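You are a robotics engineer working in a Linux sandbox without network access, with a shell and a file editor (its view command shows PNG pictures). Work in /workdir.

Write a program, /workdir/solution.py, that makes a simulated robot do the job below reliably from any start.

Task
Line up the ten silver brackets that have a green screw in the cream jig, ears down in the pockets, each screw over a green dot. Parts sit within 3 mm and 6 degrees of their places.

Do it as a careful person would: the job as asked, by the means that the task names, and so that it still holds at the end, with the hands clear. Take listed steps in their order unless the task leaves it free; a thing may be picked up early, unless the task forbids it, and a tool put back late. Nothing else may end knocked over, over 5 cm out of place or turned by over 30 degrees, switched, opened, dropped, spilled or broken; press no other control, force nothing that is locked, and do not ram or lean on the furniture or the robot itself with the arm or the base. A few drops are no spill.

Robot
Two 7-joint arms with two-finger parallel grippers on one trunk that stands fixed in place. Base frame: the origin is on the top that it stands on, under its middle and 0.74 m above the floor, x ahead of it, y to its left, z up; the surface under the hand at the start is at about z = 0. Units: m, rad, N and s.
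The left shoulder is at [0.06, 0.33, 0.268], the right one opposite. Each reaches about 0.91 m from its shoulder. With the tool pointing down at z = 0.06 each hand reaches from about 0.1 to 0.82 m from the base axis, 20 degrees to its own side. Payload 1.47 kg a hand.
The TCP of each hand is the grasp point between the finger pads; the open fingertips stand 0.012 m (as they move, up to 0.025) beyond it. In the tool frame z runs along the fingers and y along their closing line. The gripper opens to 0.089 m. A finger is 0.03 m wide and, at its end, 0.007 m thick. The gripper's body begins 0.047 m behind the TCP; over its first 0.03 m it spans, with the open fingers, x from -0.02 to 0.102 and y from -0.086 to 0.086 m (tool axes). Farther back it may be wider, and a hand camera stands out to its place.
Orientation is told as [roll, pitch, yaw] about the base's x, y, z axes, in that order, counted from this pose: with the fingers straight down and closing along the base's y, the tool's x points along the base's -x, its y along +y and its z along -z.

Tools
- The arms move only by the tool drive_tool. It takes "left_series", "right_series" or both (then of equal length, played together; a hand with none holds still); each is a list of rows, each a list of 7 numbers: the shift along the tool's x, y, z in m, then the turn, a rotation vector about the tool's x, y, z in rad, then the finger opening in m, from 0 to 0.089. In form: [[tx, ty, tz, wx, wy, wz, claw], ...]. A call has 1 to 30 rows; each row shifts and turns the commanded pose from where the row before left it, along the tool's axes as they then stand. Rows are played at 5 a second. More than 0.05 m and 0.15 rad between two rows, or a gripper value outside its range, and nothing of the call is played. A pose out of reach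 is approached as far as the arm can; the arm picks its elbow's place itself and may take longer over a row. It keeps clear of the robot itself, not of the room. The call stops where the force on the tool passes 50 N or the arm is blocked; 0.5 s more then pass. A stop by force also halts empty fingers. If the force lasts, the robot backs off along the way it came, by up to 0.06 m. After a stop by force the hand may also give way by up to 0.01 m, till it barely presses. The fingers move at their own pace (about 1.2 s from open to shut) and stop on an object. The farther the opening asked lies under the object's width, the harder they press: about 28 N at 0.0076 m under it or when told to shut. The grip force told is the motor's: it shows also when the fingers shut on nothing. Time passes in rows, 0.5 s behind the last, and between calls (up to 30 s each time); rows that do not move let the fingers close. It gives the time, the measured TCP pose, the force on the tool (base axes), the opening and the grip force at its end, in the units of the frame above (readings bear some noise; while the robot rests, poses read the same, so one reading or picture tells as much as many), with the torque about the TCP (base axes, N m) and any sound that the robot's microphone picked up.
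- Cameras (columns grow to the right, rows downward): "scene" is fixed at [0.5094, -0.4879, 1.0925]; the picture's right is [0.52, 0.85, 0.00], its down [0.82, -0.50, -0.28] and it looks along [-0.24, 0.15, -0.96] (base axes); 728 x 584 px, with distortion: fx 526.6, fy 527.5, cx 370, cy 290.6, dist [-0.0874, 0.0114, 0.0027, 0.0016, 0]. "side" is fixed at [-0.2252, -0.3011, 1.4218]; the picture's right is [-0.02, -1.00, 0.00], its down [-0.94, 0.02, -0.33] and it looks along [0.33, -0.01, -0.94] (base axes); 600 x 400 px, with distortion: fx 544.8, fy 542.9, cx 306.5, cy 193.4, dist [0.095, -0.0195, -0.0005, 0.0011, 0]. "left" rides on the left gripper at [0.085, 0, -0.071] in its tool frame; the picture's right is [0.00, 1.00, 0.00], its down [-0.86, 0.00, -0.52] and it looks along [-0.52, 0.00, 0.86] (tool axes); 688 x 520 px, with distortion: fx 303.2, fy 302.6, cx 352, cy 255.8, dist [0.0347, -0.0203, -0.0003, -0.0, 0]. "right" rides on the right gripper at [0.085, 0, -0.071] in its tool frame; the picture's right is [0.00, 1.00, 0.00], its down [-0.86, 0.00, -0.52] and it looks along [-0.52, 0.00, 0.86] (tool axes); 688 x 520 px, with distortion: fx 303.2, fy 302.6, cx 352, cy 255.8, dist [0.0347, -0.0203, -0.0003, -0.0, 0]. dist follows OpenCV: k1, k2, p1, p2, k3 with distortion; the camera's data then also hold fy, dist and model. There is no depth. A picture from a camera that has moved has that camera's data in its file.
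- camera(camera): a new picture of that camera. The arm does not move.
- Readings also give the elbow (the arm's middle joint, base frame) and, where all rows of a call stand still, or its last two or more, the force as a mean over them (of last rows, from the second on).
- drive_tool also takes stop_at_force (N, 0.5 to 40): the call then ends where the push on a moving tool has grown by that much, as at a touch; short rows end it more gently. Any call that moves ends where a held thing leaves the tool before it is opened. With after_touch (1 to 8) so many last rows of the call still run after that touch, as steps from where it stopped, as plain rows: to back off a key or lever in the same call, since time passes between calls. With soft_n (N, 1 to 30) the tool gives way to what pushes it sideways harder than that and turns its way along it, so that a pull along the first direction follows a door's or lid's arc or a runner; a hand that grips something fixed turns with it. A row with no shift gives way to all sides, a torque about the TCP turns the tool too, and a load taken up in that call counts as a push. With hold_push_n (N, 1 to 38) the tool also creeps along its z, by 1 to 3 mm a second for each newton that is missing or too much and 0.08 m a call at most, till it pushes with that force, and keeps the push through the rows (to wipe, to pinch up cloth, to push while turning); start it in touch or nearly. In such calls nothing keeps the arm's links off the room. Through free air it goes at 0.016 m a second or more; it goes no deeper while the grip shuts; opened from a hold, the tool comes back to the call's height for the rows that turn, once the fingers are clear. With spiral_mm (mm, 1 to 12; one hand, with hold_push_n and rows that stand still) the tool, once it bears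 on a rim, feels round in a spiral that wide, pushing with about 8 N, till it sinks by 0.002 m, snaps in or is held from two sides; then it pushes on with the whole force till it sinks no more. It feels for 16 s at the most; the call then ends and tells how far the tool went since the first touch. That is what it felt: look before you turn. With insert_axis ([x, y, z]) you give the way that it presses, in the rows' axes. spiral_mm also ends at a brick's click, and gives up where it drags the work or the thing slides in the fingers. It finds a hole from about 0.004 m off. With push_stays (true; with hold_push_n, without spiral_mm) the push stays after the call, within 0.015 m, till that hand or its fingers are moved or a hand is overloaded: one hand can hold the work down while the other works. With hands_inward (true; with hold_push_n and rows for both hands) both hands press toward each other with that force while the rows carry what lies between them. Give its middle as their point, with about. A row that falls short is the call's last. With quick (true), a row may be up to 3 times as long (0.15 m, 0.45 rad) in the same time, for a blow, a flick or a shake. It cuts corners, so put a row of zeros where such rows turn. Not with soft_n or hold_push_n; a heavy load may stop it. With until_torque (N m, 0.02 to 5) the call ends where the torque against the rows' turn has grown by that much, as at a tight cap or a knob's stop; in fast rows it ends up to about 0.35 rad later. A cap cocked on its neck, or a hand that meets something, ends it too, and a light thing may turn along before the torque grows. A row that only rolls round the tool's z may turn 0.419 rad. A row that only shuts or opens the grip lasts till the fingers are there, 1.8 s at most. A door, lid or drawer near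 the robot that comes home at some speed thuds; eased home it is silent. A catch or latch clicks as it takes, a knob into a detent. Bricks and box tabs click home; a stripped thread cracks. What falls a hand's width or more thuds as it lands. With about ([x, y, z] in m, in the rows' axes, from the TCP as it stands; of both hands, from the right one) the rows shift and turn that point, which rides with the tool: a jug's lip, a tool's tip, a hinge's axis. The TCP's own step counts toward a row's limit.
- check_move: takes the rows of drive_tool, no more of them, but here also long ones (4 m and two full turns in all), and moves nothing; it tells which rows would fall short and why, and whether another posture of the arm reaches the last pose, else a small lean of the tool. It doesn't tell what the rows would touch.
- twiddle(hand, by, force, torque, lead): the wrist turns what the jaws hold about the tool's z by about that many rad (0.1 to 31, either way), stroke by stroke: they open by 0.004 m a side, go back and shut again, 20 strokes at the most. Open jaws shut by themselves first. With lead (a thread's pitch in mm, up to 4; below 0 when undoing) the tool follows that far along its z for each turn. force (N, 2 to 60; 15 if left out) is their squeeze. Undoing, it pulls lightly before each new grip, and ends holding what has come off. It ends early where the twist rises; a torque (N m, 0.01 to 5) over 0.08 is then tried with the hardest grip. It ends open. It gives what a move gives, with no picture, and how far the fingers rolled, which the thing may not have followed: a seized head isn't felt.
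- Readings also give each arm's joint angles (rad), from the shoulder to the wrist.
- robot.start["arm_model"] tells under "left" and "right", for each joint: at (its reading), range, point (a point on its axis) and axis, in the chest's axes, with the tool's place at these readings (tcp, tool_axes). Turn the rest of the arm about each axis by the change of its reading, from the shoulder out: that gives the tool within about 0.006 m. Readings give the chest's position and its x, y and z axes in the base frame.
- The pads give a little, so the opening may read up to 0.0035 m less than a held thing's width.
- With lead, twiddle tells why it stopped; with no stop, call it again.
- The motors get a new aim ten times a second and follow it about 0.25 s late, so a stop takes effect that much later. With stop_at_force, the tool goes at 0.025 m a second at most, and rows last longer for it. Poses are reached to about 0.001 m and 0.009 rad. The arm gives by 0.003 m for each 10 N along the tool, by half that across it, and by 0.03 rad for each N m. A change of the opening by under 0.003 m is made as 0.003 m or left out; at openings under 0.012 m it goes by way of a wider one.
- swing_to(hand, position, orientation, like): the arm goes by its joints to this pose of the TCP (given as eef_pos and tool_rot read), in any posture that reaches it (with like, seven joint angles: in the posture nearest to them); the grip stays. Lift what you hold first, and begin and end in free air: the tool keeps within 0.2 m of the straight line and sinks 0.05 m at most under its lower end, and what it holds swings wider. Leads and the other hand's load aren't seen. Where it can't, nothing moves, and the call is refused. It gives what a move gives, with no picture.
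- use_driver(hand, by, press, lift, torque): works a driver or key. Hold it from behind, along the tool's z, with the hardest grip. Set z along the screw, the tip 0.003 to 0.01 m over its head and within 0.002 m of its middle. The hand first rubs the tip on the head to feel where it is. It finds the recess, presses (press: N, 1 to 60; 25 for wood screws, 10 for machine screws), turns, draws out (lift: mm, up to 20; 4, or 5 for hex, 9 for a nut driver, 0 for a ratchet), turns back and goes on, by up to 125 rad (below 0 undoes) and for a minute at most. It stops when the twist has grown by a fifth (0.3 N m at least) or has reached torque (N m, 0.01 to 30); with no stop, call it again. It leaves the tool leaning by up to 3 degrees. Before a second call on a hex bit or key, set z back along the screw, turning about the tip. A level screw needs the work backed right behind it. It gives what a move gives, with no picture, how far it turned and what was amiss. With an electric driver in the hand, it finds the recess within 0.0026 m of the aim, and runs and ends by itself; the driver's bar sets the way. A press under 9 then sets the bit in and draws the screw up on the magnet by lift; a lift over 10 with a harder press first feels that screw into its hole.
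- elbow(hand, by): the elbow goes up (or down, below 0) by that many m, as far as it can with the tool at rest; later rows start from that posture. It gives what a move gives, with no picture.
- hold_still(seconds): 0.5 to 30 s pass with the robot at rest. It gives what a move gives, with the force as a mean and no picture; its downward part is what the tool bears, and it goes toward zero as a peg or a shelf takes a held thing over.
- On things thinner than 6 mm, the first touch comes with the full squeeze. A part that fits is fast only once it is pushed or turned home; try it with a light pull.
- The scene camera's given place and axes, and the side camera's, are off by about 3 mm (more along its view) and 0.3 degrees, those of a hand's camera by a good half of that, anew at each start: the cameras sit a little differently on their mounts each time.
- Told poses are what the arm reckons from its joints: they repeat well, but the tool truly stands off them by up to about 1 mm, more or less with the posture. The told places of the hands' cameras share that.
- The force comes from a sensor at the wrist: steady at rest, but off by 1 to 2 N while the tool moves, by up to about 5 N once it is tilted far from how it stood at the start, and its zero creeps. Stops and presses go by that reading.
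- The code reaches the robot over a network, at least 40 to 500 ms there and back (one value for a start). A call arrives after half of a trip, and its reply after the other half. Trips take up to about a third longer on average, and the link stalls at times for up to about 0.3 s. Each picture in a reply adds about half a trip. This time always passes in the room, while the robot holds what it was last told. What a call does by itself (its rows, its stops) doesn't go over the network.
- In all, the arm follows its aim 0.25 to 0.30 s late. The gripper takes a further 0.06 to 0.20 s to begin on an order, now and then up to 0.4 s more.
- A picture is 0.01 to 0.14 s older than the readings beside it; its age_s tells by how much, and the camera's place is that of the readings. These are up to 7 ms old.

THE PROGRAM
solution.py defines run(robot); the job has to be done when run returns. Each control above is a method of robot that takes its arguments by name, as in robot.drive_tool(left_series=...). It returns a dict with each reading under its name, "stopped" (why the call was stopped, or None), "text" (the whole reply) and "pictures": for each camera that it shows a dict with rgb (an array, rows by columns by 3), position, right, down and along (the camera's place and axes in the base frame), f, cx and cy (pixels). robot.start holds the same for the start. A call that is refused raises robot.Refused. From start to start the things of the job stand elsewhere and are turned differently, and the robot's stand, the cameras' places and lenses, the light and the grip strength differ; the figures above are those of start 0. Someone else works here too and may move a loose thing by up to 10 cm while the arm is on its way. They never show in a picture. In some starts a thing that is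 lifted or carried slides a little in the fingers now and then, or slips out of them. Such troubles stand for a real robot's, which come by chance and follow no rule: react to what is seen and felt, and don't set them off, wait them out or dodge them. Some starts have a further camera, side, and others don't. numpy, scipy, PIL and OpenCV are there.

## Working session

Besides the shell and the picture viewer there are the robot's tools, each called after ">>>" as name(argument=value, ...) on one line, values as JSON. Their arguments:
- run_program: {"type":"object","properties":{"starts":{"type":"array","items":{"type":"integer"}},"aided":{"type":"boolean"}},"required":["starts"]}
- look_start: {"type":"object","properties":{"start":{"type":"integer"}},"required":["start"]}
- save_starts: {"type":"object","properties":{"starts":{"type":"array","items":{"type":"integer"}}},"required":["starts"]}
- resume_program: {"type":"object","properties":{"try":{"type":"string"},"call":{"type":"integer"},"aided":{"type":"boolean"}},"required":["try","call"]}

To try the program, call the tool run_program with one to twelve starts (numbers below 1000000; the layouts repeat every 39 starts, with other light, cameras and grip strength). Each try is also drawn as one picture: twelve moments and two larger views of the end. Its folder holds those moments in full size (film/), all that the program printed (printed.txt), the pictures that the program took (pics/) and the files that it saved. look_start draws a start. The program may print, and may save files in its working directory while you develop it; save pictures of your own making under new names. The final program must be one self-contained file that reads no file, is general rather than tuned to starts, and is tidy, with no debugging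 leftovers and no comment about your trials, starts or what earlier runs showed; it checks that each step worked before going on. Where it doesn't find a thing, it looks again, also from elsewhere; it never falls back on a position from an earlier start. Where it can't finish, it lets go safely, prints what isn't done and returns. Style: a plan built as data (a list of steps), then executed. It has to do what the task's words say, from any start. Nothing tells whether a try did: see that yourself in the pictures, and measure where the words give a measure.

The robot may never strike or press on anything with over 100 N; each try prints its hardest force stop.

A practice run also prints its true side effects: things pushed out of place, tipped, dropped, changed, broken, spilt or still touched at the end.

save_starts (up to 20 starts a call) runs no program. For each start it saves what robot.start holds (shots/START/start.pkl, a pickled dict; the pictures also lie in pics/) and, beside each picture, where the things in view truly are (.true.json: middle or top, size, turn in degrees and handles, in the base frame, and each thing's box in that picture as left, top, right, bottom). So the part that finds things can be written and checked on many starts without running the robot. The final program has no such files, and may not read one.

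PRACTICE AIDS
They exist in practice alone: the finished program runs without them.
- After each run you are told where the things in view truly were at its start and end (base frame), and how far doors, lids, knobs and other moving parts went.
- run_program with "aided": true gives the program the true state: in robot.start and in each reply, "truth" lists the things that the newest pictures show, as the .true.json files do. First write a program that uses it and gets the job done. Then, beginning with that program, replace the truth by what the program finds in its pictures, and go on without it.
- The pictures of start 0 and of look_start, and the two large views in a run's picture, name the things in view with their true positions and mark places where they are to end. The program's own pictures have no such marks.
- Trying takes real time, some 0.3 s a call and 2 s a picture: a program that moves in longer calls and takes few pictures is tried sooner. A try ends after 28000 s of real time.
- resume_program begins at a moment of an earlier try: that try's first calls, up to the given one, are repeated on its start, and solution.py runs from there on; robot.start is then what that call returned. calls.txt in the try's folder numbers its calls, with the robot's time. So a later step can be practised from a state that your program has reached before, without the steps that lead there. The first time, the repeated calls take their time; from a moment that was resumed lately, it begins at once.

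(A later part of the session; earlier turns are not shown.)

```bash
cd /workdir && cat build.sh && wc -l src/*.py && cat src/a_head.py src/b_kin.py src/c_body.py src/d_view.py
```

```text
#!/bin/bash
cd /workdir; cat src/[a-y]_*.py > lib.py
if [ -n "$1" ]; then cat lib.py $1 > solution.py; else cp lib.py solution.py; fi
python3 -c "import ast;ast.parse(open('solution.py').read())"
   24 src/a_head.py
  167 src/b_kin.py
   91 src/c_body.py
  128 src/d_view.py
   78 src/e_room.py
  130 src/f_paths.py
   82 src/g_rig.py
  111 src/h_jig.py
  153 src/i_bracket.py
   80 src/m_mover.py
   94 src/n_grips.py
  240 src/p_job.py
   39 src/x_plan.py
 1417 total
"""Line up the ten screw-bearing brackets in the cream jig.

The program surveys the table with its cameras, calibrates each hand camera on
the jig's green dots, and then carries one bracket after another into a pocket.
All motion is planned against a model of the arms, the mast, the walls and the
standing leaflets. Lengths are in m, angles in rad, poses are 4 x 4 matrices.
"""
from dataclasses import dataclass, field
from functools import cached_property

import cv2
import numpy as np
from scipy import ndimage
from scipy.optimize import least_squares
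from scipy.spatial.transform import Rotation

HANDS = ("left", "right")
OTHER = {"left": "right", "right": "left"}


class StepFailed(Exception):
    """A step did not work; the message says what was seen or felt."""


# ---------------------------------------------------------------- geometry

def pose(position=(0, 0, 0), rotvec=(0, 0, 0)):
    matrix = np.eye(4)
    matrix[:3, :3] = Rotation.from_rotvec(rotvec).as_matrix()
    matrix[:3, 3] = position
    return matrix


def flat_pose(x, y, z, yaw):
    return pose((x, y, z), (0, 0, yaw))


def apply(matrix, points):
    return np.asarray(points) @ matrix[:3, :3].T + matrix[:3, 3]


def inverse(matrix):
    return np.linalg.inv(matrix)


def rotvec_of(rotation):
    return Rotation.from_matrix(rotation).as_rotvec()


def yaw_of(matrix):
    return np.arctan2(matrix[1, 0], matrix[0, 0])


def raised(matrix, height):
    return pose((0, 0, height)) @ matrix


def gap(a, b):
    """Distance and angle between two poses."""
    return np.linalg.norm(a[:3, 3] - b[:3, 3]), np.linalg.norm(rotvec_of(a[:3, :3].T @ b[:3, :3]))


def blend(a, b, share):
    turn = rotvec_of(a[:3, :3].T @ b[:3, :3])
    result = a @ pose(rotvec=share * turn)
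    result[:3, 3] = a[:3, 3] + share * (b[:3, 3] - a[:3, 3])
    return result


def unit(vectors):
    return vectors / np.maximum(np.linalg.norm(vectors, axis=-1, keepdims=True), 1e-12)


# -------------------------------------------------------------- kinematics

FINGERS_DOWN = np.diag([-1.0, 1.0, -1.0, 1.0])
MIRROR = np.diag([1.0, -1.0, 1.0, 1.0])  # the left arm is the right arm's mirror image
RIGHT_SHOULDER = np.array([0.06, -0.33, 0.268])
UPPER_ARM, ELBOW_IN, ELBOW_OUT, FOREARM, WRIST, HAND_LENGTH = 0.293, 0.0525, 0.0775, 0.3425, 0.076, 0.2467
LINKS = ((0, 0, 0), (-1, 0, 0), (1, 0, UPPER_ARM), (1, ELBOW_IN, 0), (1, ELBOW_OUT, FOREARM),
         (1, 0, 0), (-1, WRIST, HAND_LENGTH))  # quarter turns about x, shift along x, shift along z
JOINT_MIN = np.array([-3.054, -2.024, -3.054, -0.052, -3.054, -1.658, -3.054])
JOINT_MAX = np.array([3.054, 2.059, 3.054, 3.159, 3.054, 3.106, 3.054])
QUARTER_X = np.array([[1.0, 0, 0], [0, 0, -1], [0, 1, 0]])


def turns_about_z(angles):
    matrices = np.zeros((len(angles), 3, 3))
    matrices[:, 0, 0] = matrices[:, 1, 1] = np.cos(angles)
    matrices[:, 1, 0] = np.sin(angles)
    matrices[:, 0, 1] = -np.sin(angles)
    matrices[:, 2, 2] = 1
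    return matrices


def link_frames(hand, postures):
    """Frames of the seven links for each posture; the last one is the tool's."""
    angles = np.array(postures, float, ndmin=2)
    angles[:, 3] = np.pi - angles[:, 3]
    frame = pose(RIGHT_SHOULDER) if hand == "right" else MIRROR @ pose(RIGHT_SHOULDER)
    frames = np.empty((len(angles), 7, 4, 4))
    for joint, (quarters, along_x, along_z) in enumerate(LINKS):
        twist = np.linalg.matrix_power(QUARTER_X, quarters % 4)
        step = np.zeros((len(angles), 4, 4))
        step[:, :3, :3] = twist @ turns_about_z(angles[:, joint])
        step[:, :3, 3] = twist @ (along_x, 0, along_z)
        step[:, 3, 3] = 1
        frame = frames[:, joint] = frame @ step
    if hand == "left":
        frames[:, 6] = frames[:, 6] @ MIRROR
    return frames


def tool_pose(hand, posture):
    return link_frames(hand, posture)[0, 6]


def within_limits(postures, margin):
    return ((postures > JOINT_MIN + margin) & (postures < JOINT_MAX - margin)).all(axis=-1)


def postures_for(hand, tool, samples=240, margin=0.1):
    """All postures that put the tool at a pose, sampled over the last joint."""
    if hand == "left":
        tool = MIRROR @ tool @ MIRROR
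    q7 = np.linspace(JOINT_MIN[6], JOINT_MAX[6], samples)
    wrist_axes = tool[:3, :3] @ turns_about_z(-q7) @ QUARTER_X
    reach = tool[:3, 3] - HAND_LENGTH * tool[:3, 2] - WRIST * wrist_axes[:, :, 0] - RIGHT_SHOULDER
    a = ELBOW_IN * ELBOW_OUT - UPPER_ARM * FOREARM
    b = ELBOW_IN * FOREARM + UPPER_ARM * ELBOW_OUT
    squares = ELBOW_IN ** 2 + UPPER_ARM ** 2 + ELBOW_OUT ** 2 + FOREARM ** 2
    stretch = ((reach ** 2).sum(axis=1) - squares) / (2 * np.hypot(a, b))
    bend = np.arctan2(b, a) - np.arccos(np.clip(stretch, -1, 1))
    cos, sin, zero = np.cos(bend), np.sin(bend), np.zeros(samples)
    line = unit(np.stack([ELBOW_IN + ELBOW_OUT * cos + FOREARM * sin, zero,
                          UPPER_ARM + ELBOW_OUT * sin - FOREARM * cos], axis=1))
    forearm = np.stack([sin, zero, -cos], axis=1)
    along = (forearm * line).sum(axis=1)
    aside = unit(forearm - along[:, None] * line)
    local = np.stack([line, aside, np.cross(line, aside)], axis=1)

    # The arm swivels about the shoulder-wrist line till the forearm is square to joint 6.
    reach = unit(reach)
    lean = (reach * wrist_axes[:, :, 2]).sum(axis=1)
    first = unit(wrist_axes[:, :, 2] - lean[:, None] * reach)
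    swivel_cos = -along * lean / np.sqrt(np.maximum((1 - along ** 2) * (1 - lean ** 2), 1e-12))
    swivel_sin = np.sqrt(np.clip(1 - swivel_cos ** 2, 0, 1))
    solvable = (np.abs(stretch) < 0.995) & (np.abs(swivel_cos) < 1)
    found = []
    for side in (1, -1):
        out = swivel_cos[:, None] * first + side * swivel_sin[:, None] * np.cross(reach, first)
        upper = np.stack([reach, out, np.cross(reach, out)], axis=2) @ local
        rest = np.swapaxes(upper @ QUARTER_X @ turns_about_z(bend) @ QUARTER_X, 1, 2) @ wrist_axes
        q5, q6 = np.arctan2(rest[:, 0, 2], -rest[:, 1, 2]), np.arctan2(rest[:, 2, 0], rest[:, 2, 1])
        for flip in (1, -1):
            q1 = np.arctan2(flip * upper[:, 1, 2], flip * upper[:, 0, 2])
            q2 = flip * np.arccos(np.clip(upper[:, 2, 2], -1, 1))
            q3 = np.arctan2(flip * upper[:, 2, 1], -flip * upper[:, 2, 0])
            found.append(np.stack([q1, q2, q3, np.pi - bend, q5, q6, q7], axis=1)[solvable])
    found = np.vstack(found)
    return found[within_limits(found, margin)]


def step_toward(hand, postures, tool):
    """One least-motion step of each posture toward a tool pose, and the error before it."""
    frames = link_frames(hand, postures)
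    now = frames[:, 6]
    signs = np.array([1, 1, 1, -1, 1, 1, 1]) * (1 if hand == "right" else -1)
    axes = frames[:, :, :3, 2] * signs[:, None]
    jacobian = np.concatenate([np.cross(axes, now[:, None, :3, 3] - frames[:, :, :3, 3]), axes], axis=2)
    error = np.hstack([tool[..., :3, 3] - now[:, :3, 3],
                       rotvec_of(tool[..., :3, :3] @ np.swapaxes(now[:, :3, :3], 1, 2))])
    normal = np.swapaxes(jacobian, 1, 2) @ jacobian + 1e-5 * np.eye(6)
    change = (jacobian @ np.linalg.solve(normal, error[:, :, None]))[:, :, 0]
    return postures + change, np.abs(error).max(axis=1)


def follow(hand, postures, start, end):
    """Postures that the arm passes when it is driven along a line, and which ones get there."""
    distance, angle = gap(start, end)
    count = 1 + int(max(distance / 0.012, angle / 0.08))
    postures = np.array(postures, float, ndmin=2)
    track = [postures]
    for share in list(np.arange(1, count + 1) / count) + [1, 1]:
        postures, error = step_toward(hand, postures, blend(start, end, share))
        track.append(postures)
    track = np.stack(track, axis=1)
    smooth = np.abs(np.diff(track, axis=1)).max(axis=(1, 2)) < 0.25
    return track, smooth & (error < 1e-3) & within_limits(track[:, 1:], 0.03).all(axis=1)


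# ------------------------------------------------------ shapes of the robot

def both_sides(*spheres):
    return [(x, side * y, z, radius) for x, y, z, radius in spheres for side in (1, -1)]


LINK_SPHERES = (  # x, y, z, radius in each link's frame
    [(0, 0, -0.08, 0.055), (0, 0, -0.04, 0.055), (0, 0, 0, 0.058), (0, 0.04, 0, 0.058)],
    [(0, 0, 0.068, 0.058), (0, -0.055, 0.075, 0.055), (0, -0.105, 0.065, 0.058),
     (0, -0.105, 0.01, 0.055), (0, -0.15, 0, 0.05), (0, -0.195, 0, 0.048)],
    [(0.005, 0.005, -0.06, 0.048), (0.03, 0.02, -0.025, 0.05), (0.0525, 0.025, 0, 0.052),
     (0.0525, -0.02, 0, 0.052)],
    [(0, 0, 0.068, 0.054), (0.04, -0.042, 0.07, 0.05), (0.075, -0.082, 0.06, 0.052),
     (0.0775, -0.085, 0.005, 0.052), (0.0775, -0.13, 0, 0.05), (0.0775, -0.175, 0, 0.05)],
    [(0, 0.005, -0.14, 0.047), (0, 0.04, -0.1, 0.04), (0, 0.06, -0.055, 0.04), (0, 0.055, 0, 0.045)],
    [(0, 0, 0.015, 0.05), (0.04, 0.005, 0.005, 0.052), (0.076, 0, 0, 0.048), (0.076, 0.04, 0, 0.046),
     (0.076, 0.08, 0, 0.046)],
    [(0.091, 0, -0.081, 0.022), (0.062, 0, -0.102, 0.012), (0.003, 0, -0.066, 0.028)]
    + both_sides((0, 0.042, -0.165, 0.016), (0, 0.018, -0.125, 0.042), (0, 0.025, -0.09, 0.036),
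                 (0.003, 0.033, -0.066, 0.028), (-0.04, 0.01, -0.087, 0.02), (-0.04, 0.01, -0.108, 0.02)),
)
FINGER_SPHERES = both_sides(  # with the fingers wide open
    (0, 0.068, -0.065, 0.02), (0, 0.058, -0.042, 0.018), (0.007, 0.05, -0.02, 0.011), (-0.007, 0.05, -0.02, 0.011),
    (0.009, 0.048, 0.004, 0.009), (-0.009, 0.048, 0.004, 0.009))
SPHERES = np.array([sphere for link in LINK_SPHERES for sphere in link] + FINGER_SPHERES)
RADII = SPHERES[:, 3]
SPHERE_LINK = np.array([n for n, link in enumerate(LINK_SPHERES) for _ in link] + [6] * len(FINGER_SPHERES))
IS_FINGER = np.arange(len(SPHERES)) >= len(SPHERES) - len(FINGER_SPHERES)
WIDE_OPEN = 0.089
FINGER_HALF_WIDTH = 0.015
MAST_SPHERES = np.array(
    [(0, 0, z, 0.052) for z in (0.01, 0.04, 0.065)]
    + both_sides(*[(x, 0.012, 0.098, 0.024) for x in np.arange(-0.11, 0.06, 0.0275)])
    + [(0.016 - 0.22 * z, 0, z, 0.03) for z in np.arange(0.13, 0.76, 0.035)]
    + [(-0.11, 0, 0.82, 0.1)])
BASE_SPHERES = np.array(both_sides(
    (0.06, 0.33, 0, 0.066), (0, 0.33, 0.03, 0.04), *[(0.06, 0.33, z, 0.055) for z in np.arange(0.03, 0.16, 0.03)]))
BRACKET_SPHERES = np.array(both_sides((0.046, 0.009, 0.004, 0.009), (-0.046, 0.009, 0.004, 0.009)))


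def tip_length(opening):
    """How far the fingertips stand beyond the TCP; the fingers swing forward as they shut."""
    return np.sqrt(0.055 ** 2 - (opening / 2 - 0.009) ** 2) - 0.03


def sphere_centres(frames, opening):
    local = SPHERES[:, :3].copy()
    local[IS_FINGER, 1] -= np.sign(local[IS_FINGER, 1]) * (WIDE_OPEN - opening) / 2
    local[IS_FINGER, 2] += tip_length(opening) - tip_length(WIDE_OPEN)
    frames = frames[:, SPHERE_LINK]
    return np.einsum("nsij,sj->nsi", frames[:, :, :3, :3], local) + frames[:, :, :3, 3]


def finger_boxes(opening):
    """Boxes in the tool's frame that hide things from the hand's own camera."""
    pad, tip = opening / 2, tip_length(opening)
    boxes = [((-0.03, -0.06, -0.1), (0.03, 0.06, -0.044))]
    for inner, outer, back, front, half in ((pad - 0.001, pad + 0.009, tip - 0.02, tip + 0.001, 0.016),
                                            (pad - 0.001, pad + 0.016, tip - 0.06, tip - 0.012, 0.017),
                                            (pad, pad + 0.045, tip - 0.1, tip - 0.04, 0.016)):
        boxes += [((-half, inner, back), (half, outer, front)), ((-half, -outer, back), (half, -inner, front))]
    return np.array(boxes)


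def hidden_by_boxes(eye, points, boxes):
    """Whether the line from the eye to each point passes through one of the boxes."""
    rays = points - eye
    rays = np.where(np.abs(rays) < 1e-9, 1e-9, rays)[:, None, None, :]
    shares = (boxes - eye) / rays
    enter, leave = shares.min(axis=2).max(axis=2), shares.max(axis=2).min(axis=2)
    return ((enter < leave) & (enter < 1) & (leave > 0)).any(axis=1)


def hidden_by_spheres(eye, rays, spheres):
    """Whether each unit ray from the eye meets one of the spheres."""
    distances = np.linalg.norm(spheres[:, :3] - eye, axis=1)
    reach = np.sqrt(np.maximum(distances ** 2 - spheres[:, 3] ** 2, 0))
    return (rays @ (spheres[:, :3] - eye).T > reach).any(axis=1)


def arm_spheres(hand, posture, opening=WIDE_OPEN):
    return np.column_stack([sphere_centres(link_frames(hand, posture), opening)[0], RADII])


def sphere_gaps(centres, radii, other_centres, other_radii):
    """Gaps between all spheres of one set and all of another, for each posture."""
    squares = ((centres ** 2).sum(axis=-1)[..., :, None] + (other_centres ** 2).sum(axis=-1)[..., None, :]
               - 2 * centres @ np.swapaxes(other_centres, -1, -2))
    return np.sqrt(np.maximum(squares, 0)) - radii[:, None] - other_radii


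# ----------------------------------------------------------------- pictures

@dataclass
class View:
    """One picture with its camera; for a hand's camera also the hand's state."""
    rgb: np.ndarray
    camera: np.ndarray
    matrix: np.ndarray
    distortion: np.ndarray
    hand: str = None
    tool: np.ndarray = None
    opening: float = WIDE_OPEN
    covered: np.ndarray = None

    @classmethod
    def of(cls, picture):
        camera = pose(picture["position"])
        camera[:3, :3] = Rotation.from_matrix(
            np.array([picture["right"], picture["down"], picture["along"]]).T).as_matrix()
        matrix = np.array([[picture["f"], 0, picture["cx"]], [0, picture.get("fy", picture["f"]), picture["cy"]],
                           [0, 0, 1]])
        rgb = np.asarray(picture["rgb"], np.float32)
        return cls(rgb, camera, matrix, np.array(picture.get("dist", np.zeros(5)), float))

    @property
    def eye(self):
        return self.camera[:3, 3]

    def project(self, points, camera=None):
        """Pixels of points in the base frame; those far out of view get negative ones."""
        local = apply(inverse(self.camera if camera is None else camera), points)
        depth = np.maximum(local[..., 2], 1e-6)
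        x, y = local[..., 0] / depth, local[..., 1] / depth
        k1, k2, p1, p2, k3 = self.distortion
        r2 = x * x + y * y
        radial = 1 + r2 * (k1 + r2 * (k2 + r2 * k3))
        bent = np.stack([x * radial + 2 * p1 * x * y + p2 * (r2 + 2 * x * x),
                         y * radial + p1 * (r2 + 2 * y * y) + 2 * p2 * x * y], axis=-1)
        return np.where(r2[..., None] < 2.4, bent * np.diag(self.matrix)[:2] + self.matrix[:2, 2], -100.0)

    def rays(self, pixels):
        flat = cv2.undistortPoints(np.array(pixels, float).reshape(-1, 1, 2), self.matrix, self.distortion)[:, 0]
        return unit(np.column_stack([flat, np.ones(len(flat))]) @ self.camera[:3, :3].T)

    def on_plane(self, pixels, height):
        """Points at a given height that these pixels show."""
        rays = self.rays(pixels)
        return self.eye + rays * ((height - self.eye[2]) / np.minimum(rays[:, 2:], -1e-6))

    def cover(self, spheres):
        """Mark the pixels in which the robot's arms and mast stand."""
        rows, columns = self.rgb.shape[:2]
        coarse = np.stack(np.meshgrid(np.arange(2, columns, 4), np.arange(2, rows, 4)), axis=-1)
        hidden = hidden_by_spheres(self.eye, self.rays(coarse), spheres).reshape(coarse.shape[:2])
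        self.covered = cv2.resize(hidden.astype(np.float32), (columns, rows))

    def shows(self, points):
        """Whether points lie in the picture and clear of the robot."""
        pixels = self.project(points)
        rows, columns = self.rgb.shape[:2]
        shown = ((pixels >= 3) & (pixels < (columns - 4, rows - 4))).all(axis=-1) & (sample(self.covered, pixels) < 0.5)
        if self.hand:
            to_tool = inverse(self.tool)
            shown[shown] = ~hidden_by_boxes(apply(to_tool, self.eye), apply(to_tool, points[shown]),
                                            finger_boxes(self.opening))
        return shown

    def pixel_size(self, points):
        """Length on a level surface that one pixel covers at these points, taken both ways."""
        here = self.project(points)
        along_x, along_y = (self.project(points + step) - here for step in ((1e-4, 0, 0), (0, 1e-4, 0)))
        area = np.abs(along_x[..., 0] * along_y[..., 1] - along_x[..., 1] * along_y[..., 0])
        return 1e-4 / np.sqrt(np.maximum(area, 1e-12))

    @cached_property
    def smooth(self):
        return cv2.GaussianBlur(self.rgb, (0, 0), 0.6)

    @cached_property
    def not_blue(self):
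        """0 where a pixel has the table's blue, 1 where it has not."""
        red, _, blue = np.moveaxis(self.smooth, 2, 0)
        return np.clip((0.52 - (blue - red) / (blue + red + 8)) / 0.3, 0, 1)

    @cached_property
    def greenness(self):
        """Above 0.5 on the green of dots and screws, near 0 on metal, jig and table."""
        red, green, blue = np.moveaxis(self.smooth, 2, 0)
        return np.clip((green - 0.65 * red - 0.35 * blue) / (red + green + blue + 30) / 0.15, 0, 1)

    @cached_property
    def edge_tensor(self):
        """Products of the colour gradients, relative to the brightness around."""
        scale = 8 * (cv2.GaussianBlur(self.rgb.mean(axis=2), (0, 0), 2) + 15)[..., None]
        across, down = (cv2.Sobel(self.smooth, cv2.CV_32F, *order) / scale for order in ((1, 0), (0, 1)))
        return np.dstack([(across * across).mean(axis=2), (across * down).mean(axis=2), (down * down).mean(axis=2)])

    def edge_strength(self, pixels, normals):
        """0 to 1 for how clear an edge with the given normal lies at each pixel."""
        xx, xy, yy = np.moveaxis(sample(self.edge_tensor, pixels), -1, 0)
        x, y = normals.T
        slope = np.sqrt(np.maximum((x * x - y * y) * (xx - yy) + 4 * x * y * xy, 0))
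        return slope / (slope + 0.05)

    def nearest_edges(self, pixels, normals, reach):
        """Offset along each normal to the clearest edge within reach, and that edge's strength."""
        steps = np.arange(-reach - 1, reach + 1.1, 0.5)
        profiles = self.edge_strength(pixels + steps[:, None, None] * normals, normals)
        peaks, each = profiles[2:-2].argmax(axis=0) + 2, np.arange(len(pixels))
        before, top, after = (profiles[peaks + shift, each] for shift in (-2, 0, 2))
        shift = np.clip((after - before) / np.maximum(2 * (2 * top - before - after), 1e-6), -0.5, 0.5)
        return steps[peaks] + shift, top * (top >= np.maximum(before, after))


def sample(image, pixels):
    """Image values at fractional pixels, given as an array of any shape that ends in 2."""
    count = pixels.size // 2
    padded = np.zeros((count // 1024 + 1, 1024, 2), np.float32)
    padded.reshape(-1, 2)[:count] = pixels.reshape(-1, 2)
    values = cv2.remap(image, padded, None, cv2.INTER_LINEAR, borderMode=cv2.BORDER_REPLICATE)
    return values.reshape(-1, *image.shape[2:])[:count].reshape(pixels.shape[:-1] + image.shape[2:])


def plane_grid(low, high, step, height):
    x, y = np.meshgrid(np.arange(low[0], high[0], step), np.arange(low[1], high[1], step), indexing="ij")
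    return np.stack([x, y, np.full_like(x, height)], axis=-1)
```

```bash
cd /workdir && cat src/e_room.py src/f_paths.py src/g_rig.py
```

```text
# ----------------------------------------------------------------- the room

CELL = 0.005
LEAFLET_HEIGHT, LEAFLET_DEPTH = 0.265, 0.193
CLUTTER_HEIGHT = 0.028
REAR_LIMIT = -0.33


def without_specks(mask, width):
    size = 2 * round(width / CELL / 2) + 1
    return ndimage.maximum_filter(ndimage.minimum_filter(mask, size), size)


class Room:
    """A map of the blue table. Walls stand where it ends, and leaflets lean against the far one."""

    def __init__(self):
        self.cells = plane_grid((-0.2, -1.2), (1.1, 1.2), CELL, 0)
        self.x, self.y = self.cells[:, 0, 0], self.cells[0, :, 1]
        self.weight = np.zeros(self.cells.shape[:2])
        self.blueness = np.zeros(self.cells.shape[:2])
        self.right, self.left, self.far = self.y[0], self.y[-1], self.x[-1]
        self.leaflets = np.zeros((0, 3))

    def add(self, view):
        """Blend a picture into the map; newer and closer pictures count for more."""
        shown = unit(view.eye - self.cells)[..., 2] > 0.45
        shown[shown] = view.shows(self.cells[shown])
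        points = self.cells[shown]
        pixels = view.project(points)
        blue = (sample(view.not_blue, pixels) < 0.3) & (sample(view.smooth, pixels)[:, 2] > 30)
        weight = view.pixel_size(points) ** -2
        self.weight[shown] = 0.7 * self.weight[shown] + weight
        self.blueness[shown] += (blue - self.blueness[shown]) * weight / self.weight[shown]

    def find_walls_and_leaflets(self):
        table = (self.blueness > 0.5) & (self.x > 0.1)[:, None]
        rows = np.flatnonzero(table.sum(axis=1) * CELL > 0.06)
        columns = np.flatnonzero(table.sum(axis=0) * CELL > 0.06)
        if len(rows) == 0 or len(columns) == 0:
            raise StepFailed("no picture shows the blue table")
        self.far, self.right = self.x[rows[-1]], self.y[columns[0]]
        past_left = self.weight[rows[0]:rows[-1], columns[-1] + 4:columns[-1] + 12] > 0
        self.left = self.y[columns[-1]] if past_left.size and past_left.mean() > 0.7 else self.y[-1]

        solid = self.blueness[:rows[-1] - 5] < 0.3
        solid[:, :columns[0] + 3] = False
        depth = np.cumprod(without_specks(solid, 0.13)[::-1], axis=0).sum(axis=0)
        fronts = np.maximum(self.x[len(solid) - 1] - CELL * depth, self.far - LEAFLET_DEPTH - 0.04)
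        runs, count = ndimage.label(depth > 0)
        strips = [strip for run in range(1, count + 1) for strip in
                  np.array_split(np.flatnonzero(runs == run), 1 + int((runs == run).sum() * CELL / 0.11))]
        self.leaflets = np.array([(fronts[strip].min(), self.y[strip[0]] - CELL, self.y[strip[-1]] + CELL)
                                  for strip in strips]).reshape(-1, 3)

    def wall_distance(self, points):
        x, y = points[..., 0], points[..., 1]
        return np.minimum.reduce([self.far - x, y - self.right, self.left - y, x - REAR_LIMIT])

    def leaflet_distance(self, points):
        """Signed distance to the wedges that rise from each leaflet's front edge."""
        front, right, left = self.leaflets.T
        x, y, z = (points[..., axis, None] for axis in range(3))
        over_slope = ((front - x) * LEAFLET_HEIGHT + z * LEAFLET_DEPTH) / np.hypot(LEAFLET_HEIGHT, LEAFLET_DEPTH)
        before = np.maximum(np.maximum(over_slope, z - LEAFLET_HEIGHT), front - x)
        beside = np.maximum(right - y, y - left)
        distances = np.where(beside > 0, np.hypot(np.maximum(before, 0), beside), before)
        return distances.min(axis=-1, initial=1.0)

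    def clutter(self):
        """Points that fill the low things on the table which are bulkier than a bracket."""
        points = self.cells[without_specks((self.blueness < 0.5) & (self.weight > 0), 0.02)]
        return np.vstack([points + (0, 0, height) for height in (0.008, 0.02)])

    def free_radius(self):
        return ndimage.distance_transform_edt(~without_specks(self.blueness < 0.5, 0.01)) * CELL


# ------------------------------------------------------------ path planning

TRANSIT_MARGIN = 0.015
JOINT_WEIGHTS = np.array([1, 1, 1, 1, 0.7, 0.7, 0.25])
SELF_PAIRS = ((SPHERE_LINK >= 4, SPHERE_LINK <= 1, 0.02),
              (SPHERE_LINK == 6, (SPHERE_LINK >= 2) & (SPHERE_LINK <= 4), 0.015))


def effort(a, b):
    return np.linalg.norm((a - b) * JOINT_WEIGHTS, axis=-1)


def between(a, b, step=0.03):
    return np.linspace(a, b, 2 + int(effort(a, b) / step))


@dataclass
class Planner:
    """Tests and finds paths for one arm while the other stands still."""
    room: Room
    hand: str
    other_arm: np.ndarray
    opening: float
    load: np.ndarray = None  # pose of a held bracket in the tool's frame

    def clearance(self, postures, in_transit=True):
        """Least gap of each posture to anything, less the margin that this thing calls for."""
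        frames = link_frames(self.hand, postures)
        centres = sphere_centres(frames, self.opening)
        gaps = [sphere_gaps(centres[:, a], RADII[a], centres[:, b], RADII[b]) - margin for a, b, margin in SELF_PAIRS]
        radii, is_tip, far_out = RADII, IS_FINGER, SPHERE_LINK >= 3
        if self.load is not None:
            ears = apply(self.load, BRACKET_SPHERES[:, :3]) @ np.swapaxes(frames[:, 6, :3, :3], 1, 2)
            centres = np.concatenate([centres, ears + frames[:, 6, None, :3, 3]], axis=1)
            radii = np.append(radii, BRACKET_SPHERES[:, 3])
            is_tip, far_out = (np.append(mask, [True] * len(BRACKET_SPHERES)) for mask in (is_tip, far_out))
        base_margins = np.where(is_tip, 0.026, 0.018)
        base_margins[len(RADII):] = 0
        heights = centres[..., 2] - radii - CLUTTER_HEIGHT
        gaps += [
            self.room.wall_distance(centres) - radii - 0.018,
            self.room.leaflet_distance(centres) - radii - 0.006,
            heights + 0.008 * is_tip if in_transit else heights[:, ~is_tip],
            sphere_gaps(centres[:, far_out], (radii + base_margins)[far_out], BASE_SPHERES[:, :3], BASE_SPHERES[:, 3]),
            sphere_gaps(centres, radii, MAST_SPHERES[:, :3], MAST_SPHERES[:, 3]) - 0.002,
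            sphere_gaps(centres, radii, self.other_arm[:, :3], self.other_arm[:, 3]) - 0.03]
        return np.min([values.reshape(len(frames), -1).min(axis=1) for values in gaps], axis=0)

    def stances(self, tool):
        """Clear postures for a tool pose in free air, and their clearances."""
        postures = postures_for(self.hand, tool)
        if len(postures) == 0:
            return postures, np.zeros(0)
        clearances = self.clearance(postures)
        return postures[clearances > 0], clearances[clearances > 0]

    def descents(self, postures, top, bottom):
        """Least clearance on the straight way down from each posture; negative where it can't be driven."""
        track, reached = follow(self.hand, postures, top, bottom)
        track = track[:, ::-2]
        clearances = self.clearance(track.reshape(-1, 7), in_transit=False).reshape(track.shape[:2]).min(axis=1)
        return np.where(reached, clearances, -1.0)

    def route(self, start, goal, random, patience=600):
        """Waypoints from one posture to another, or None. A load is kept low and level if that can be."""
        ends = np.array([start, goal])
        at_ends = self.clearance(ends) - 0.002

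        def clear(a, b):
            postures = between(a, b)
            near_ends = (at_ends + 0.03 * effort(postures[:, None], ends)).min(axis=1)
            return (self.clearance(postures) >= np.minimum(near_ends, TRANSIT_MARGIN)).all()

        def passable(path):
            return within_limits(np.array(path[1:-1]).reshape(-1, 7), 0.08).all() and all(map(clear, path, path[1:]))

        detours = (start + goal) / 2 + random.normal(size=(60, 7)) * np.linspace(0.05, 0.6, 60)[:, None]
        paths = [[start, goal]] + [[start, via, goal] for via in detours]
        if self.load is not None:
            for path in filter(None, map(self.levelled, paths)):
                if passable(path):
                    return path
        return next(filter(passable, paths), None) or grown_path(start, goal, clear, random, patience)

    def levelled(self, path):
        """The path bent so that the load stays as high and as upright as at its ends, or None."""
        postures = np.vstack([between(a, b, 0.35)[:-1] for a, b in zip(path, path[1:])] + [path[-1]])
        first, last = link_frames(self.hand, [path[0], path[-1]])[:, 6] @ self.load
        heights = np.linspace(first[2, 3], last[2, 3], len(postures))
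        for _ in range(6):
            loads = link_frames(self.hand, postures)[:, 6] @ self.load
            goals = np.array([flat_pose(*load[:2, 3], height, yaw_of(load)) for load, height in zip(loads, heights)])
            postures, error = step_toward(self.hand, postures, goals @ inverse(self.load))
        postures[0], postures[-1] = path[0], path[-1]
        if error[1:-1].max(initial=0) < 0.002 and effort(postures[1:], postures[:-1]).max() < 0.7:
            return list(postures)
        return None


def grown_path(start, goal, clear, random, patience):
    """Two random trees grown toward each other; the path between them is then cut short."""
    trees = [[[start]], [[goal]]]

    def extend(tree, target):
        branch = min(tree, key=lambda path: effort(path[-1], target))
        share = min(1, 0.5 / max(effort(branch[-1], target), 1e-9))
        step = branch[-1] + share * (target - branch[-1])
        if not clear(branch[-1], step):
            return None
        tree.append(branch + [step])
        return tree[-1]

    for turn in range(patience):
        target = start + random.random() * (goal - start) + random.normal(size=7) * random.uniform(0.2, 1.5)
        grown = met = extend(trees[turn % 2], np.clip(target, JOINT_MIN + 0.1, JOINT_MAX - 0.1))
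        while met:
            met = extend(trees[1 - turn % 2], grown[-1])
            if met and effort(met[-1], grown[-1]) < 1e-6:
                path = grown + met[-2::-1]
                return cut_short(path[::-1] if turn % 2 else path, clear)
    return None


def cut_short(path, clear):
    if len(path) <= 2:
        return path
    farthest = next((n for n in range(len(path) - 1, 1, -1) if clear(path[0], path[n])), 1)
    return [path[0]] + cut_short(path[farthest:], clear)


# ---------------------------------------------------------------- the robot

class Rig:
    """The robot's controls in terms of poses, with its latest readings."""

    def __init__(self, robot):
        self.robot = robot
        self.readings = robot.start
        self.told_mount = {hand: inverse(self.tool(hand)) @ View.of(robot.start["pictures"][hand]).camera
                           for hand in HANDS}
        self.mount = dict(self.told_mount)
        self.asked_opening = {hand: WIDE_OPEN for hand in HANDS}
        self.fixed_cameras = [name for name in robot.start["pictures"] if name not in HANDS]

    def tool(self, hand):
        turn = Rotation.from_euler("xyz", self.readings[hand + "_tool_rot"]).as_rotvec()
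        return pose(self.readings[hand + "_eef_pos"], turn) @ FINGERS_DOWN

    def posture(self, hand):
        return np.array(self.readings[hand + "_joint angles"], float)

    def opening(self, hand):
        return self.readings[hand + "_width"]

    def spheres(self, hand):
        return arm_spheres(hand, self.posture(hand), self.opening(hand))

    def sight_blockers(self, camera, spheres=None):
        """The robot's spheres that a camera can have in view; its own hand is left out."""
        arms = [self.spheres(hand) for hand in HANDS if hand != camera]
        if camera in HANDS:
            arms.append((self.spheres(camera) if spheres is None else spheres)[SPHERE_LINK <= 4])
        return np.vstack(arms + [MAST_SPHERES, BASE_SPHERES])

    def view_of(self, camera, picture):
        view = View.of(picture)
        if camera in HANDS:
            view.hand, view.opening = camera, self.opening(camera)
            view.tool = view.camera @ inverse(self.told_mount[camera])
            view.camera = view.tool @ self.mount[camera]
        view.cover(self.sight_blockers(camera))
        return view

    def look(self, camera):
        return self.view_of(camera, self.robot.camera(camera=camera)["pictures"][camera])

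    def play(self, hand, rows, **options):
        """Play rows for one hand; returns why they were stopped, or None."""
        try:
            self.readings = self.robot.drive_tool(**{hand + "_series": rows}, **options)
        except self.robot.Refused as refusal:
            raise StepFailed(f"a move of the {hand} hand was refused: {refusal}") from refusal
        return self.readings["stopped"]

    def drive(self, hand, goal, stride=0.02, **options):
        """Drive the tool along a straight line to a pose."""
        start = self.tool(hand)
        distance, angle = gap(start, goal)
        count = min(30, 1 + int(max(distance / stride, angle / 0.1)))
        poses = [blend(start, goal, share) for share in np.linspace(0, 1, count + 1)]
        steps = [inverse(a) @ b for a, b in zip(poses, poses[1:])]
        rows = [[*map(float, step[:3, 3]), *map(float, rotvec_of(step[:3, :3])), self.asked_opening[hand]]
                for step in steps]
        return self.play(hand, rows, **options)

    def set_opening(self, hand, opening):
        if opening != self.asked_opening[hand]:
            self.asked_opening[hand] = opening
            self.play(hand, [[0, 0, 0, 0, 0, 0, opening]])

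    def swing(self, hand, posture):
        """Go by the joints to a nearby posture; returns whether the arm went and was not stopped."""
        tool = tool_pose(hand, posture)
        angles = Rotation.from_matrix((tool @ FINGERS_DOWN)[:3, :3]).as_euler("xyz")
        try:
            self.readings = self.robot.swing_to(hand=hand, position=tool[:3, 3].tolist(),
                                                orientation=angles.tolist(), like=posture.tolist())
        except self.robot.Refused:
            return False
        return not self.readings["stopped"]
```

```bash
cd /workdir && cat src/h_jig.py src/i_bracket.py
```

```text
# ------------------------------------------------------------------ the jig

POCKETS = 10
PITCH = 0.04
JIG_FLOOR = 0.008
DOT_IN_POCKET = np.array([0.0083, 0.0132, 0])
DOT_DIAMETER = 0.01


def pocket_pose(jig, number):
    """Where a bracket lies in a pocket. The jig's frame is a bracket's, midway along the row."""
    return jig @ pose((0, (number - (POCKETS - 1) / 2) * PITCH, 0))


def dot_places(jig):
    return np.array([apply(pocket_pose(jig, number), DOT_IN_POCKET) for number in range(POCKETS)])


def find_dots(view):
    """Pixels of the middles of the round green dots that lie wholly in view on a cream ground."""
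    count, labels, boxes, _ = cv2.connectedComponentsWithStats((view.greenness > 0.5).astype(np.uint8))
    around = np.linspace(0, 2 * np.pi, 16, endpoint=False)
    ring = DOT_DIAMETER * np.column_stack([np.cos(around), np.sin(around), 0 * around])
    dots = []
    for label in np.flatnonzero(boxes[1:, cv2.CC_STAT_AREA] >= 6) + 1:
        points = view.on_plane(np.argwhere(labels == label)[:, ::-1], JIG_FLOOR)
        areas = view.pixel_size(points) ** 2
        if not 0.6 < np.sqrt(4 * areas.sum() / np.pi) / DOT_DIAMETER < 1.4:
            continue
        middle = np.average(points, axis=0, weights=areas)
        narrow, wide = np.sqrt(np.linalg.eigvalsh(np.cov(points[:, :2].T, aweights=areas)))
        ground = view.project(middle + ring)
        if (wide - narrow < 0.5 * np.sqrt(areas.mean()) and view.shows(middle + ring).all()
                and sample(view.not_blue, ground).min() > 0.7 and sample(view.greenness, ground).max() < 0.4):
            dots.append(view.project(middle))
    return np.array(dots).reshape(-1, 2)


def dots_on_floor(view):
    pixels = find_dots(view)
    return pixels, view.on_plane(pixels, JIG_FLOOR) if len(pixels) else np.zeros((0, 3))


def find_jig(views):
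    """The jig's pose from its row of ten dots, or None."""
    dots = np.vstack([dots_on_floor(view)[1] for view in views])
    lengths = np.linalg.norm(dots[:, None] - dots, axis=2)
    rows = [np.linspace(dots[a], dots[b], POCKETS)
            for a, b in np.argwhere(np.abs(lengths - (POCKETS - 1) * PITCH) < PITCH / 4)]

    def misses(row):
        return np.minimum(np.linalg.norm(row[:, None] - dots, axis=2).min(axis=1), 0.01)

    row = min(rows, key=lambda row: misses(row).sum(), default=None)
    if row is None or (misses(row) < 0.01).sum() < POCKETS - 3:
        return None

    # The dots lie off the jig's middle line, on the side where less of the jig is left.
    along = unit(row[-1] - row[0])
    aside = np.linspace(0.05, 0.08, 13)[:, None, None] * np.cross(along, (0, 0, 1))
    one, other = (row + aside).reshape(-1, 3), (row - aside).reshape(-1, 3)
    surplus = sum(((sample(view.not_blue, view.project(one)) - sample(view.not_blue, view.project(other)))
                   * (view.shows(one) & view.shows(other))).sum() for view in views)
    yaw = np.arctan2(along[1], along[0]) + (np.pi / 2 if surplus > 0 else -np.pi / 2)
    return flat_pose(*row.mean(axis=0)[:2], JIG_FLOOR, yaw) @ pose(-DOT_IN_POCKET)


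def match_dots(view, jig, within):
    """The dots found in a picture: their pixels, their pocket numbers and how far off they lie."""
    pixels, points = dots_on_floor(view)
    offsets = points[:, None] - dot_places(jig)
    found, numbers = np.nonzero(np.linalg.norm(offsets, axis=2) < within)
    return pixels[found], numbers, offsets[found, numbers]


def calibrate(views, mount, jig):
    """A hand camera's true mount and the jig's pose that explain the dots best, and the misfit in pixels."""
    matches = [match_dots(view, jig, PITCH / 3)[:2] for view in views]
    spread = np.array([0.002] * 3 + [0.003] * 3 + [0.02, 0.02, 0.05])

    def varied(change):
        return mount @ pose(change[:3], change[3:6]), jig @ flat_pose(*change[6:8], 0, change[8])

    def misfit(change):
        new_mount, new_jig = varied(change)
        dots = dot_places(new_jig)
        return np.concatenate([(view.project(dots[numbers], view.tool @ new_mount) - pixels).ravel()
                               for view, (pixels, numbers) in zip(views, matches)])

    best = least_squares(lambda change: np.concatenate([misfit(change), change / spread]), np.zeros(9),
                         x_scale=spread, loss="soft_l1").x
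    return *varied(best), misfit(best)


def refit_jig(view, jig, number):
    """The jig as one picture shows it around a pocket; an arm's own reckoning varies along the row."""
    pixels, numbers, _ = match_dots(view, jig, 0.006)
    near = np.abs(numbers - number) <= 3
    pocket = pocket_pose(jig, number)
    spread = np.array([0.0015, 0.0015, 0.0015, 0.003])

    def varied(change):
        return pocket @ flat_pose(*change) @ inverse(pocket) @ jig

    def misfit(change):
        off = view.project(dot_places(varied(change))[numbers[near]]) - pixels[near]
        return np.append(off.ravel() / 0.4, change / spread)

    return varied(least_squares(misfit, np.zeros(4), x_scale=spread, loss="soft_l1").x)


# ------------------------------------------------------ the bracket's shape
# Its frame lies on the ears' underside: x along the bridge, y toward the tab with the screw.

def mirrored(points):
    return np.vstack([points, np.array(points) * (1, -1, 1)])


def outline(corners, height):
    """Points about every 1.5 mm along a line through corners given in mm, each with the line's direction."""
    corners = 0.001 * np.column_stack([corners, np.full(len(corners), height)])
    points, directions = [], []
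    for a, b in zip(corners, corners[1:]):
        count = max(1, round(np.linalg.norm(b - a) / 0.0015))
        points += [a + (b - a) * (n + 0.5) / count for n in range(count)]
        directions += [unit(b - a)] * count
    return np.stack([points, directions], axis=1)


def hole(x, y, half_length, half_width):
    around = np.linspace(0, 2 * np.pi, 9)
    return outline(np.column_stack([x + half_length * np.cos(around), y + half_width * np.sin(around)]), 0.7)


HALF_TURN = np.diag([-1.0, -1.0, 1.0, 1.0])
HALF_EAR = outline([(50.8, 0), (50.8, 3.1), (53, 5.2), (53, 14), (52.2, 15.8), (50, 16.5), (45, 16.5), (43, 15.7),
                    (42.3, 13.5), (42.3, 9.5)], 0.7)
EAR = np.vstack([part * (1, side, 1) for side in (1, -1) for part in (
    HALF_EAR, outline([(40, 7.8), (35, 7.7)], 0.7), hole(47.65, 11.55, 2, 2))] + [hole(41, 0, 2.1, 3.2)])
EDGES = np.vstack([EAR, EAR * (-1, 1, 1)] + [outline(corners, 20) for corners in (
    [(-32, -5.8), (32, -5.8)], [(-32, 5.8), (3, 5.8)], [(13.5, 5.8), (32, 5.8)],
    [(4, 6.5), (4, 9.5)], [(12.2, 6.5), (12.2, 9.5)])])
SOLID_PARTS = 0.001 * np.array([((-33, -5.2, 19.4), (33, 5.2, 20.2)), ((4.6, 5, 19.4), (11.9, 10.5, 20.2)),
                                ((31.8, -6, 1.5), (33, 6, 19)), ((-33, -6, 1.5), (-31.8, 6, 19)),
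                                ((4, 9.5, 7), (12.5, 10.5, 19))])
EAR_METAL = 0.001 * mirrored([(x, y, 1) for x, y in ((47.5, 15), (44, 12), (51.5, 12), (47.5, 8), (50.5, 7.5),
                                                     (47.5, 3.5), (37, 4.5))])
EAR_GROUND = 0.001 * mirrored([(x, y, 1) for x, y in ((56, 0), (57, 6), (57, 13), (54, 19.5), (47.5, 20.5),
                                                      (41, 19), (38, 14))])
BRIDGE_METAL = 0.001 * mirrored([(x, 2.5, 20) for x in range(-27, 28, 9)])
BRIDGE_GROUND = 0.001 * mirrored([(x, 10, 20) for x in (-22, -17, 0, 17, 22)])
SILHOUETTE = ((EAR_METAL, EAR_GROUND), (EAR_METAL * (-1, 1, 1), EAR_GROUND * (-1, 1, 1)), (BRIDGE_METAL, BRIDGE_GROUND))
TAB_TOP = 0.001 * np.array([(x, y, 20) for x in (6, 8.3, 10.5) for y in (8, 9)])
SCREW_HEAD = 0.001 * np.array([(8.3 + x, y, 12 + z) for x in (-2, 0, 2) for y in (12.5, 14) for z in (-2, 0, 2)])


def in_sight(view, bracket, points):
    """Which points of a bracket a picture shows, hidden neither by the robot nor by the bracket itself."""
    eye = apply(inverse(bracket), view.eye)
    return view.shows(apply(bracket, points)) & ~hidden_by_boxes(eye, points + 0.001 * unit(eye - points), SOLID_PARTS)


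# -------------------------------------------------------- finding brackets

def spot_brackets(view, room, coarsest=0.0026):
    """Rough poses at which a bracket's silhouette stands out against the blue table."""
    step = 0.002
    cells = room.cells[::4, ::4].reshape(-1, 3)
    cells = cells[view.shows(cells) & (view.pixel_size(cells) < coarsest) & (room.wall_distance(cells) > 0)]
    if len(cells) == 0:
        return []
    low, high = cells.min(axis=0) - 0.08, cells.max(axis=0) + 0.08
    layers = {}
    for height in (0.001, 0.02):
        points = plane_grid(low, high, step, height)
        layers[height] = np.where(view.shows(points), sample(view.not_blue, view.project(points)), np.nan)
    bridge = layers[0.02] > 0.5
    slender = bridge & ~ndimage.maximum_filter(ndimage.minimum_filter(bridge, 13), 13)
    middles = np.argwhere(slender[33:-33, 33:-33]) + 33

    def mean_metal(turn, points, unseen):
        places = middles[:, None] + np.round(apply(turn, points)[:, :2] / step).astype(int)
        return np.nan_to_num(layers[points[0, 2]][places[..., 0], places[..., 1]], nan=unseen).mean(axis=1)

    yaws = np.arange(48) * np.pi / 48
    contrasts = np.array([[mean_metal(turn, metal, 0.5) - mean_metal(turn, ground, 0.2) for metal, ground in SILHOUETTE]
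                          for turn in (flat_pose(0, 0, 0, yaw) for yaw in yaws)])
    scores = np.where(contrasts.min(axis=1) > 0.2, contrasts.mean(axis=1), 0)
    found = []
    while scores.size and scores.max() > 0.5:
        yaw, middle = np.unravel_index(scores.argmax(), scores.shape)
        found.append(flat_pose(*(low[:2] + step * middles[middle]), 0, yaws[yaw]))
        scores[:, np.linalg.norm(middles - middles[middle], axis=1) * step < 0.025] = 0
    return found


def fit_bracket(view, guess, ranges, pivot=np.eye(4)):
    """The pose near a guess at which a bracket's edges match the picture best, and the share of them that do.

    The ranges bound the shifts along and the turns about the axes of a pivot in the bracket's frame.
    """
    edges = EDGES[in_sight(view, guess, EDGES[:, 0])]
    if len(edges) < 0.3 * len(EDGES):
        return guess, 0.0
    origin, local = guess @ pivot, apply(inverse(pivot), edges[:, 0])
    along = unit(view.project(apply(guess, edges[:, 0] + 1e-4 * edges[:, 1])) - view.project(apply(guess, edges[:, 0])))
    normals = along[:, ::-1] * (1, -1)
    levers = [np.linalg.norm(np.delete(local, axis, 1), axis=1).max() for axis in range(3)]
    strides = 2.5 * view.pixel_size(guess[:3, 3]) / np.array([1, 1, 1, *levers])
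    ranges = np.array(ranges, float)
    free = np.eye(6)[ranges > 0] * strides

    def pixels_at(changes):
        turns = Rotation.from_rotvec(changes[:, 3:]).as_matrix()
        return view.project(apply(origin, local @ np.swapaxes(turns, 1, 2) + changes[:, None, :3]))

    def refine(change):
        for reach in (3, 2, 1.5, 1.5):
            here, *moved = pixels_at(change + np.vstack([np.zeros(6), 0.1 * free]))
            offsets, strengths = view.nearest_edges(here, normals, reach)
            slopes = 10 * ((np.array(moved) - here) * normals).sum(axis=2).T
            weights = strengths / (1 + (2 * offsets / reach) ** 2)
            normal = slopes.T @ (slopes * weights[:, None]) + np.eye(len(free))
            change = change + np.linalg.solve(normal, slopes.T @ (weights * offsets)) @ free
        offsets, strengths = view.nearest_edges(pixels_at(change[None])[0], normals, 2.5)
        return np.mean(np.minimum(2 * strengths, 1) / (1 + offsets ** 4)), change

    counts = np.ceil(ranges / strides).astype(int)
    if np.prod(2.0 * counts + 1) <= 15000:
        changes = np.stack(np.meshgrid(*[np.arange(-n, n + 1) for n in counts]), axis=-1).reshape(-1, 6) * strides
    else:
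        changes = np.random.default_rng(0).uniform(-1, 1, (15000, 6)) * ranges
    scores = np.concatenate([view.edge_strength(pixels_at(batch), normals).mean(axis=1)
                             for batch in np.array_split(changes, 1 + len(changes) // 1000)])
    support, change = max(map(refine, changes[np.argsort(-scores)[:1 + len(changes) // 600]]), key=lambda fit: fit[0])
    return origin @ pose(change[:3], change[3:]) @ inverse(pivot), support


def tab_sign(view, bracket):
    """Above 0 where the tab and the screw show on the bracket's own +y side, below 0 on the other."""
    def signs_of_tab(side):
        tab, head = (view.project(apply(side, points)) for points in (TAB_TOP, SCREW_HEAD))
        return sample(view.not_blue, tab).mean() + sample(view.greenness, head).max()

    return signs_of_tab(bracket) - signs_of_tab(bracket @ HALF_TURN)


def shows_screw(view, bracket):
    """True where the green screw shows, False where it plainly is missing, None where the picture can't tell."""
    head = SCREW_HEAD[in_sight(view, bracket, SCREW_HEAD)]
    green = np.sort(sample(view.greenness, view.project(apply(bracket, head))))
    if len(head) >= 4 and green[-3] > 0.5:
        return True
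    if len(head) >= 14 and green[-1] < 0.25 and view.pixel_size(bracket[:3, 3]) < 0.001:
        return False
    return None


def is_brass(view, bracket):
    metal = np.vstack([metal for metal, _ in SILHOUETTE])
    red, _, blue = sample(view.smooth, view.project(apply(bracket, metal))).T
    return np.median((red - blue) / (red + blue + 8)) > 0.16
```

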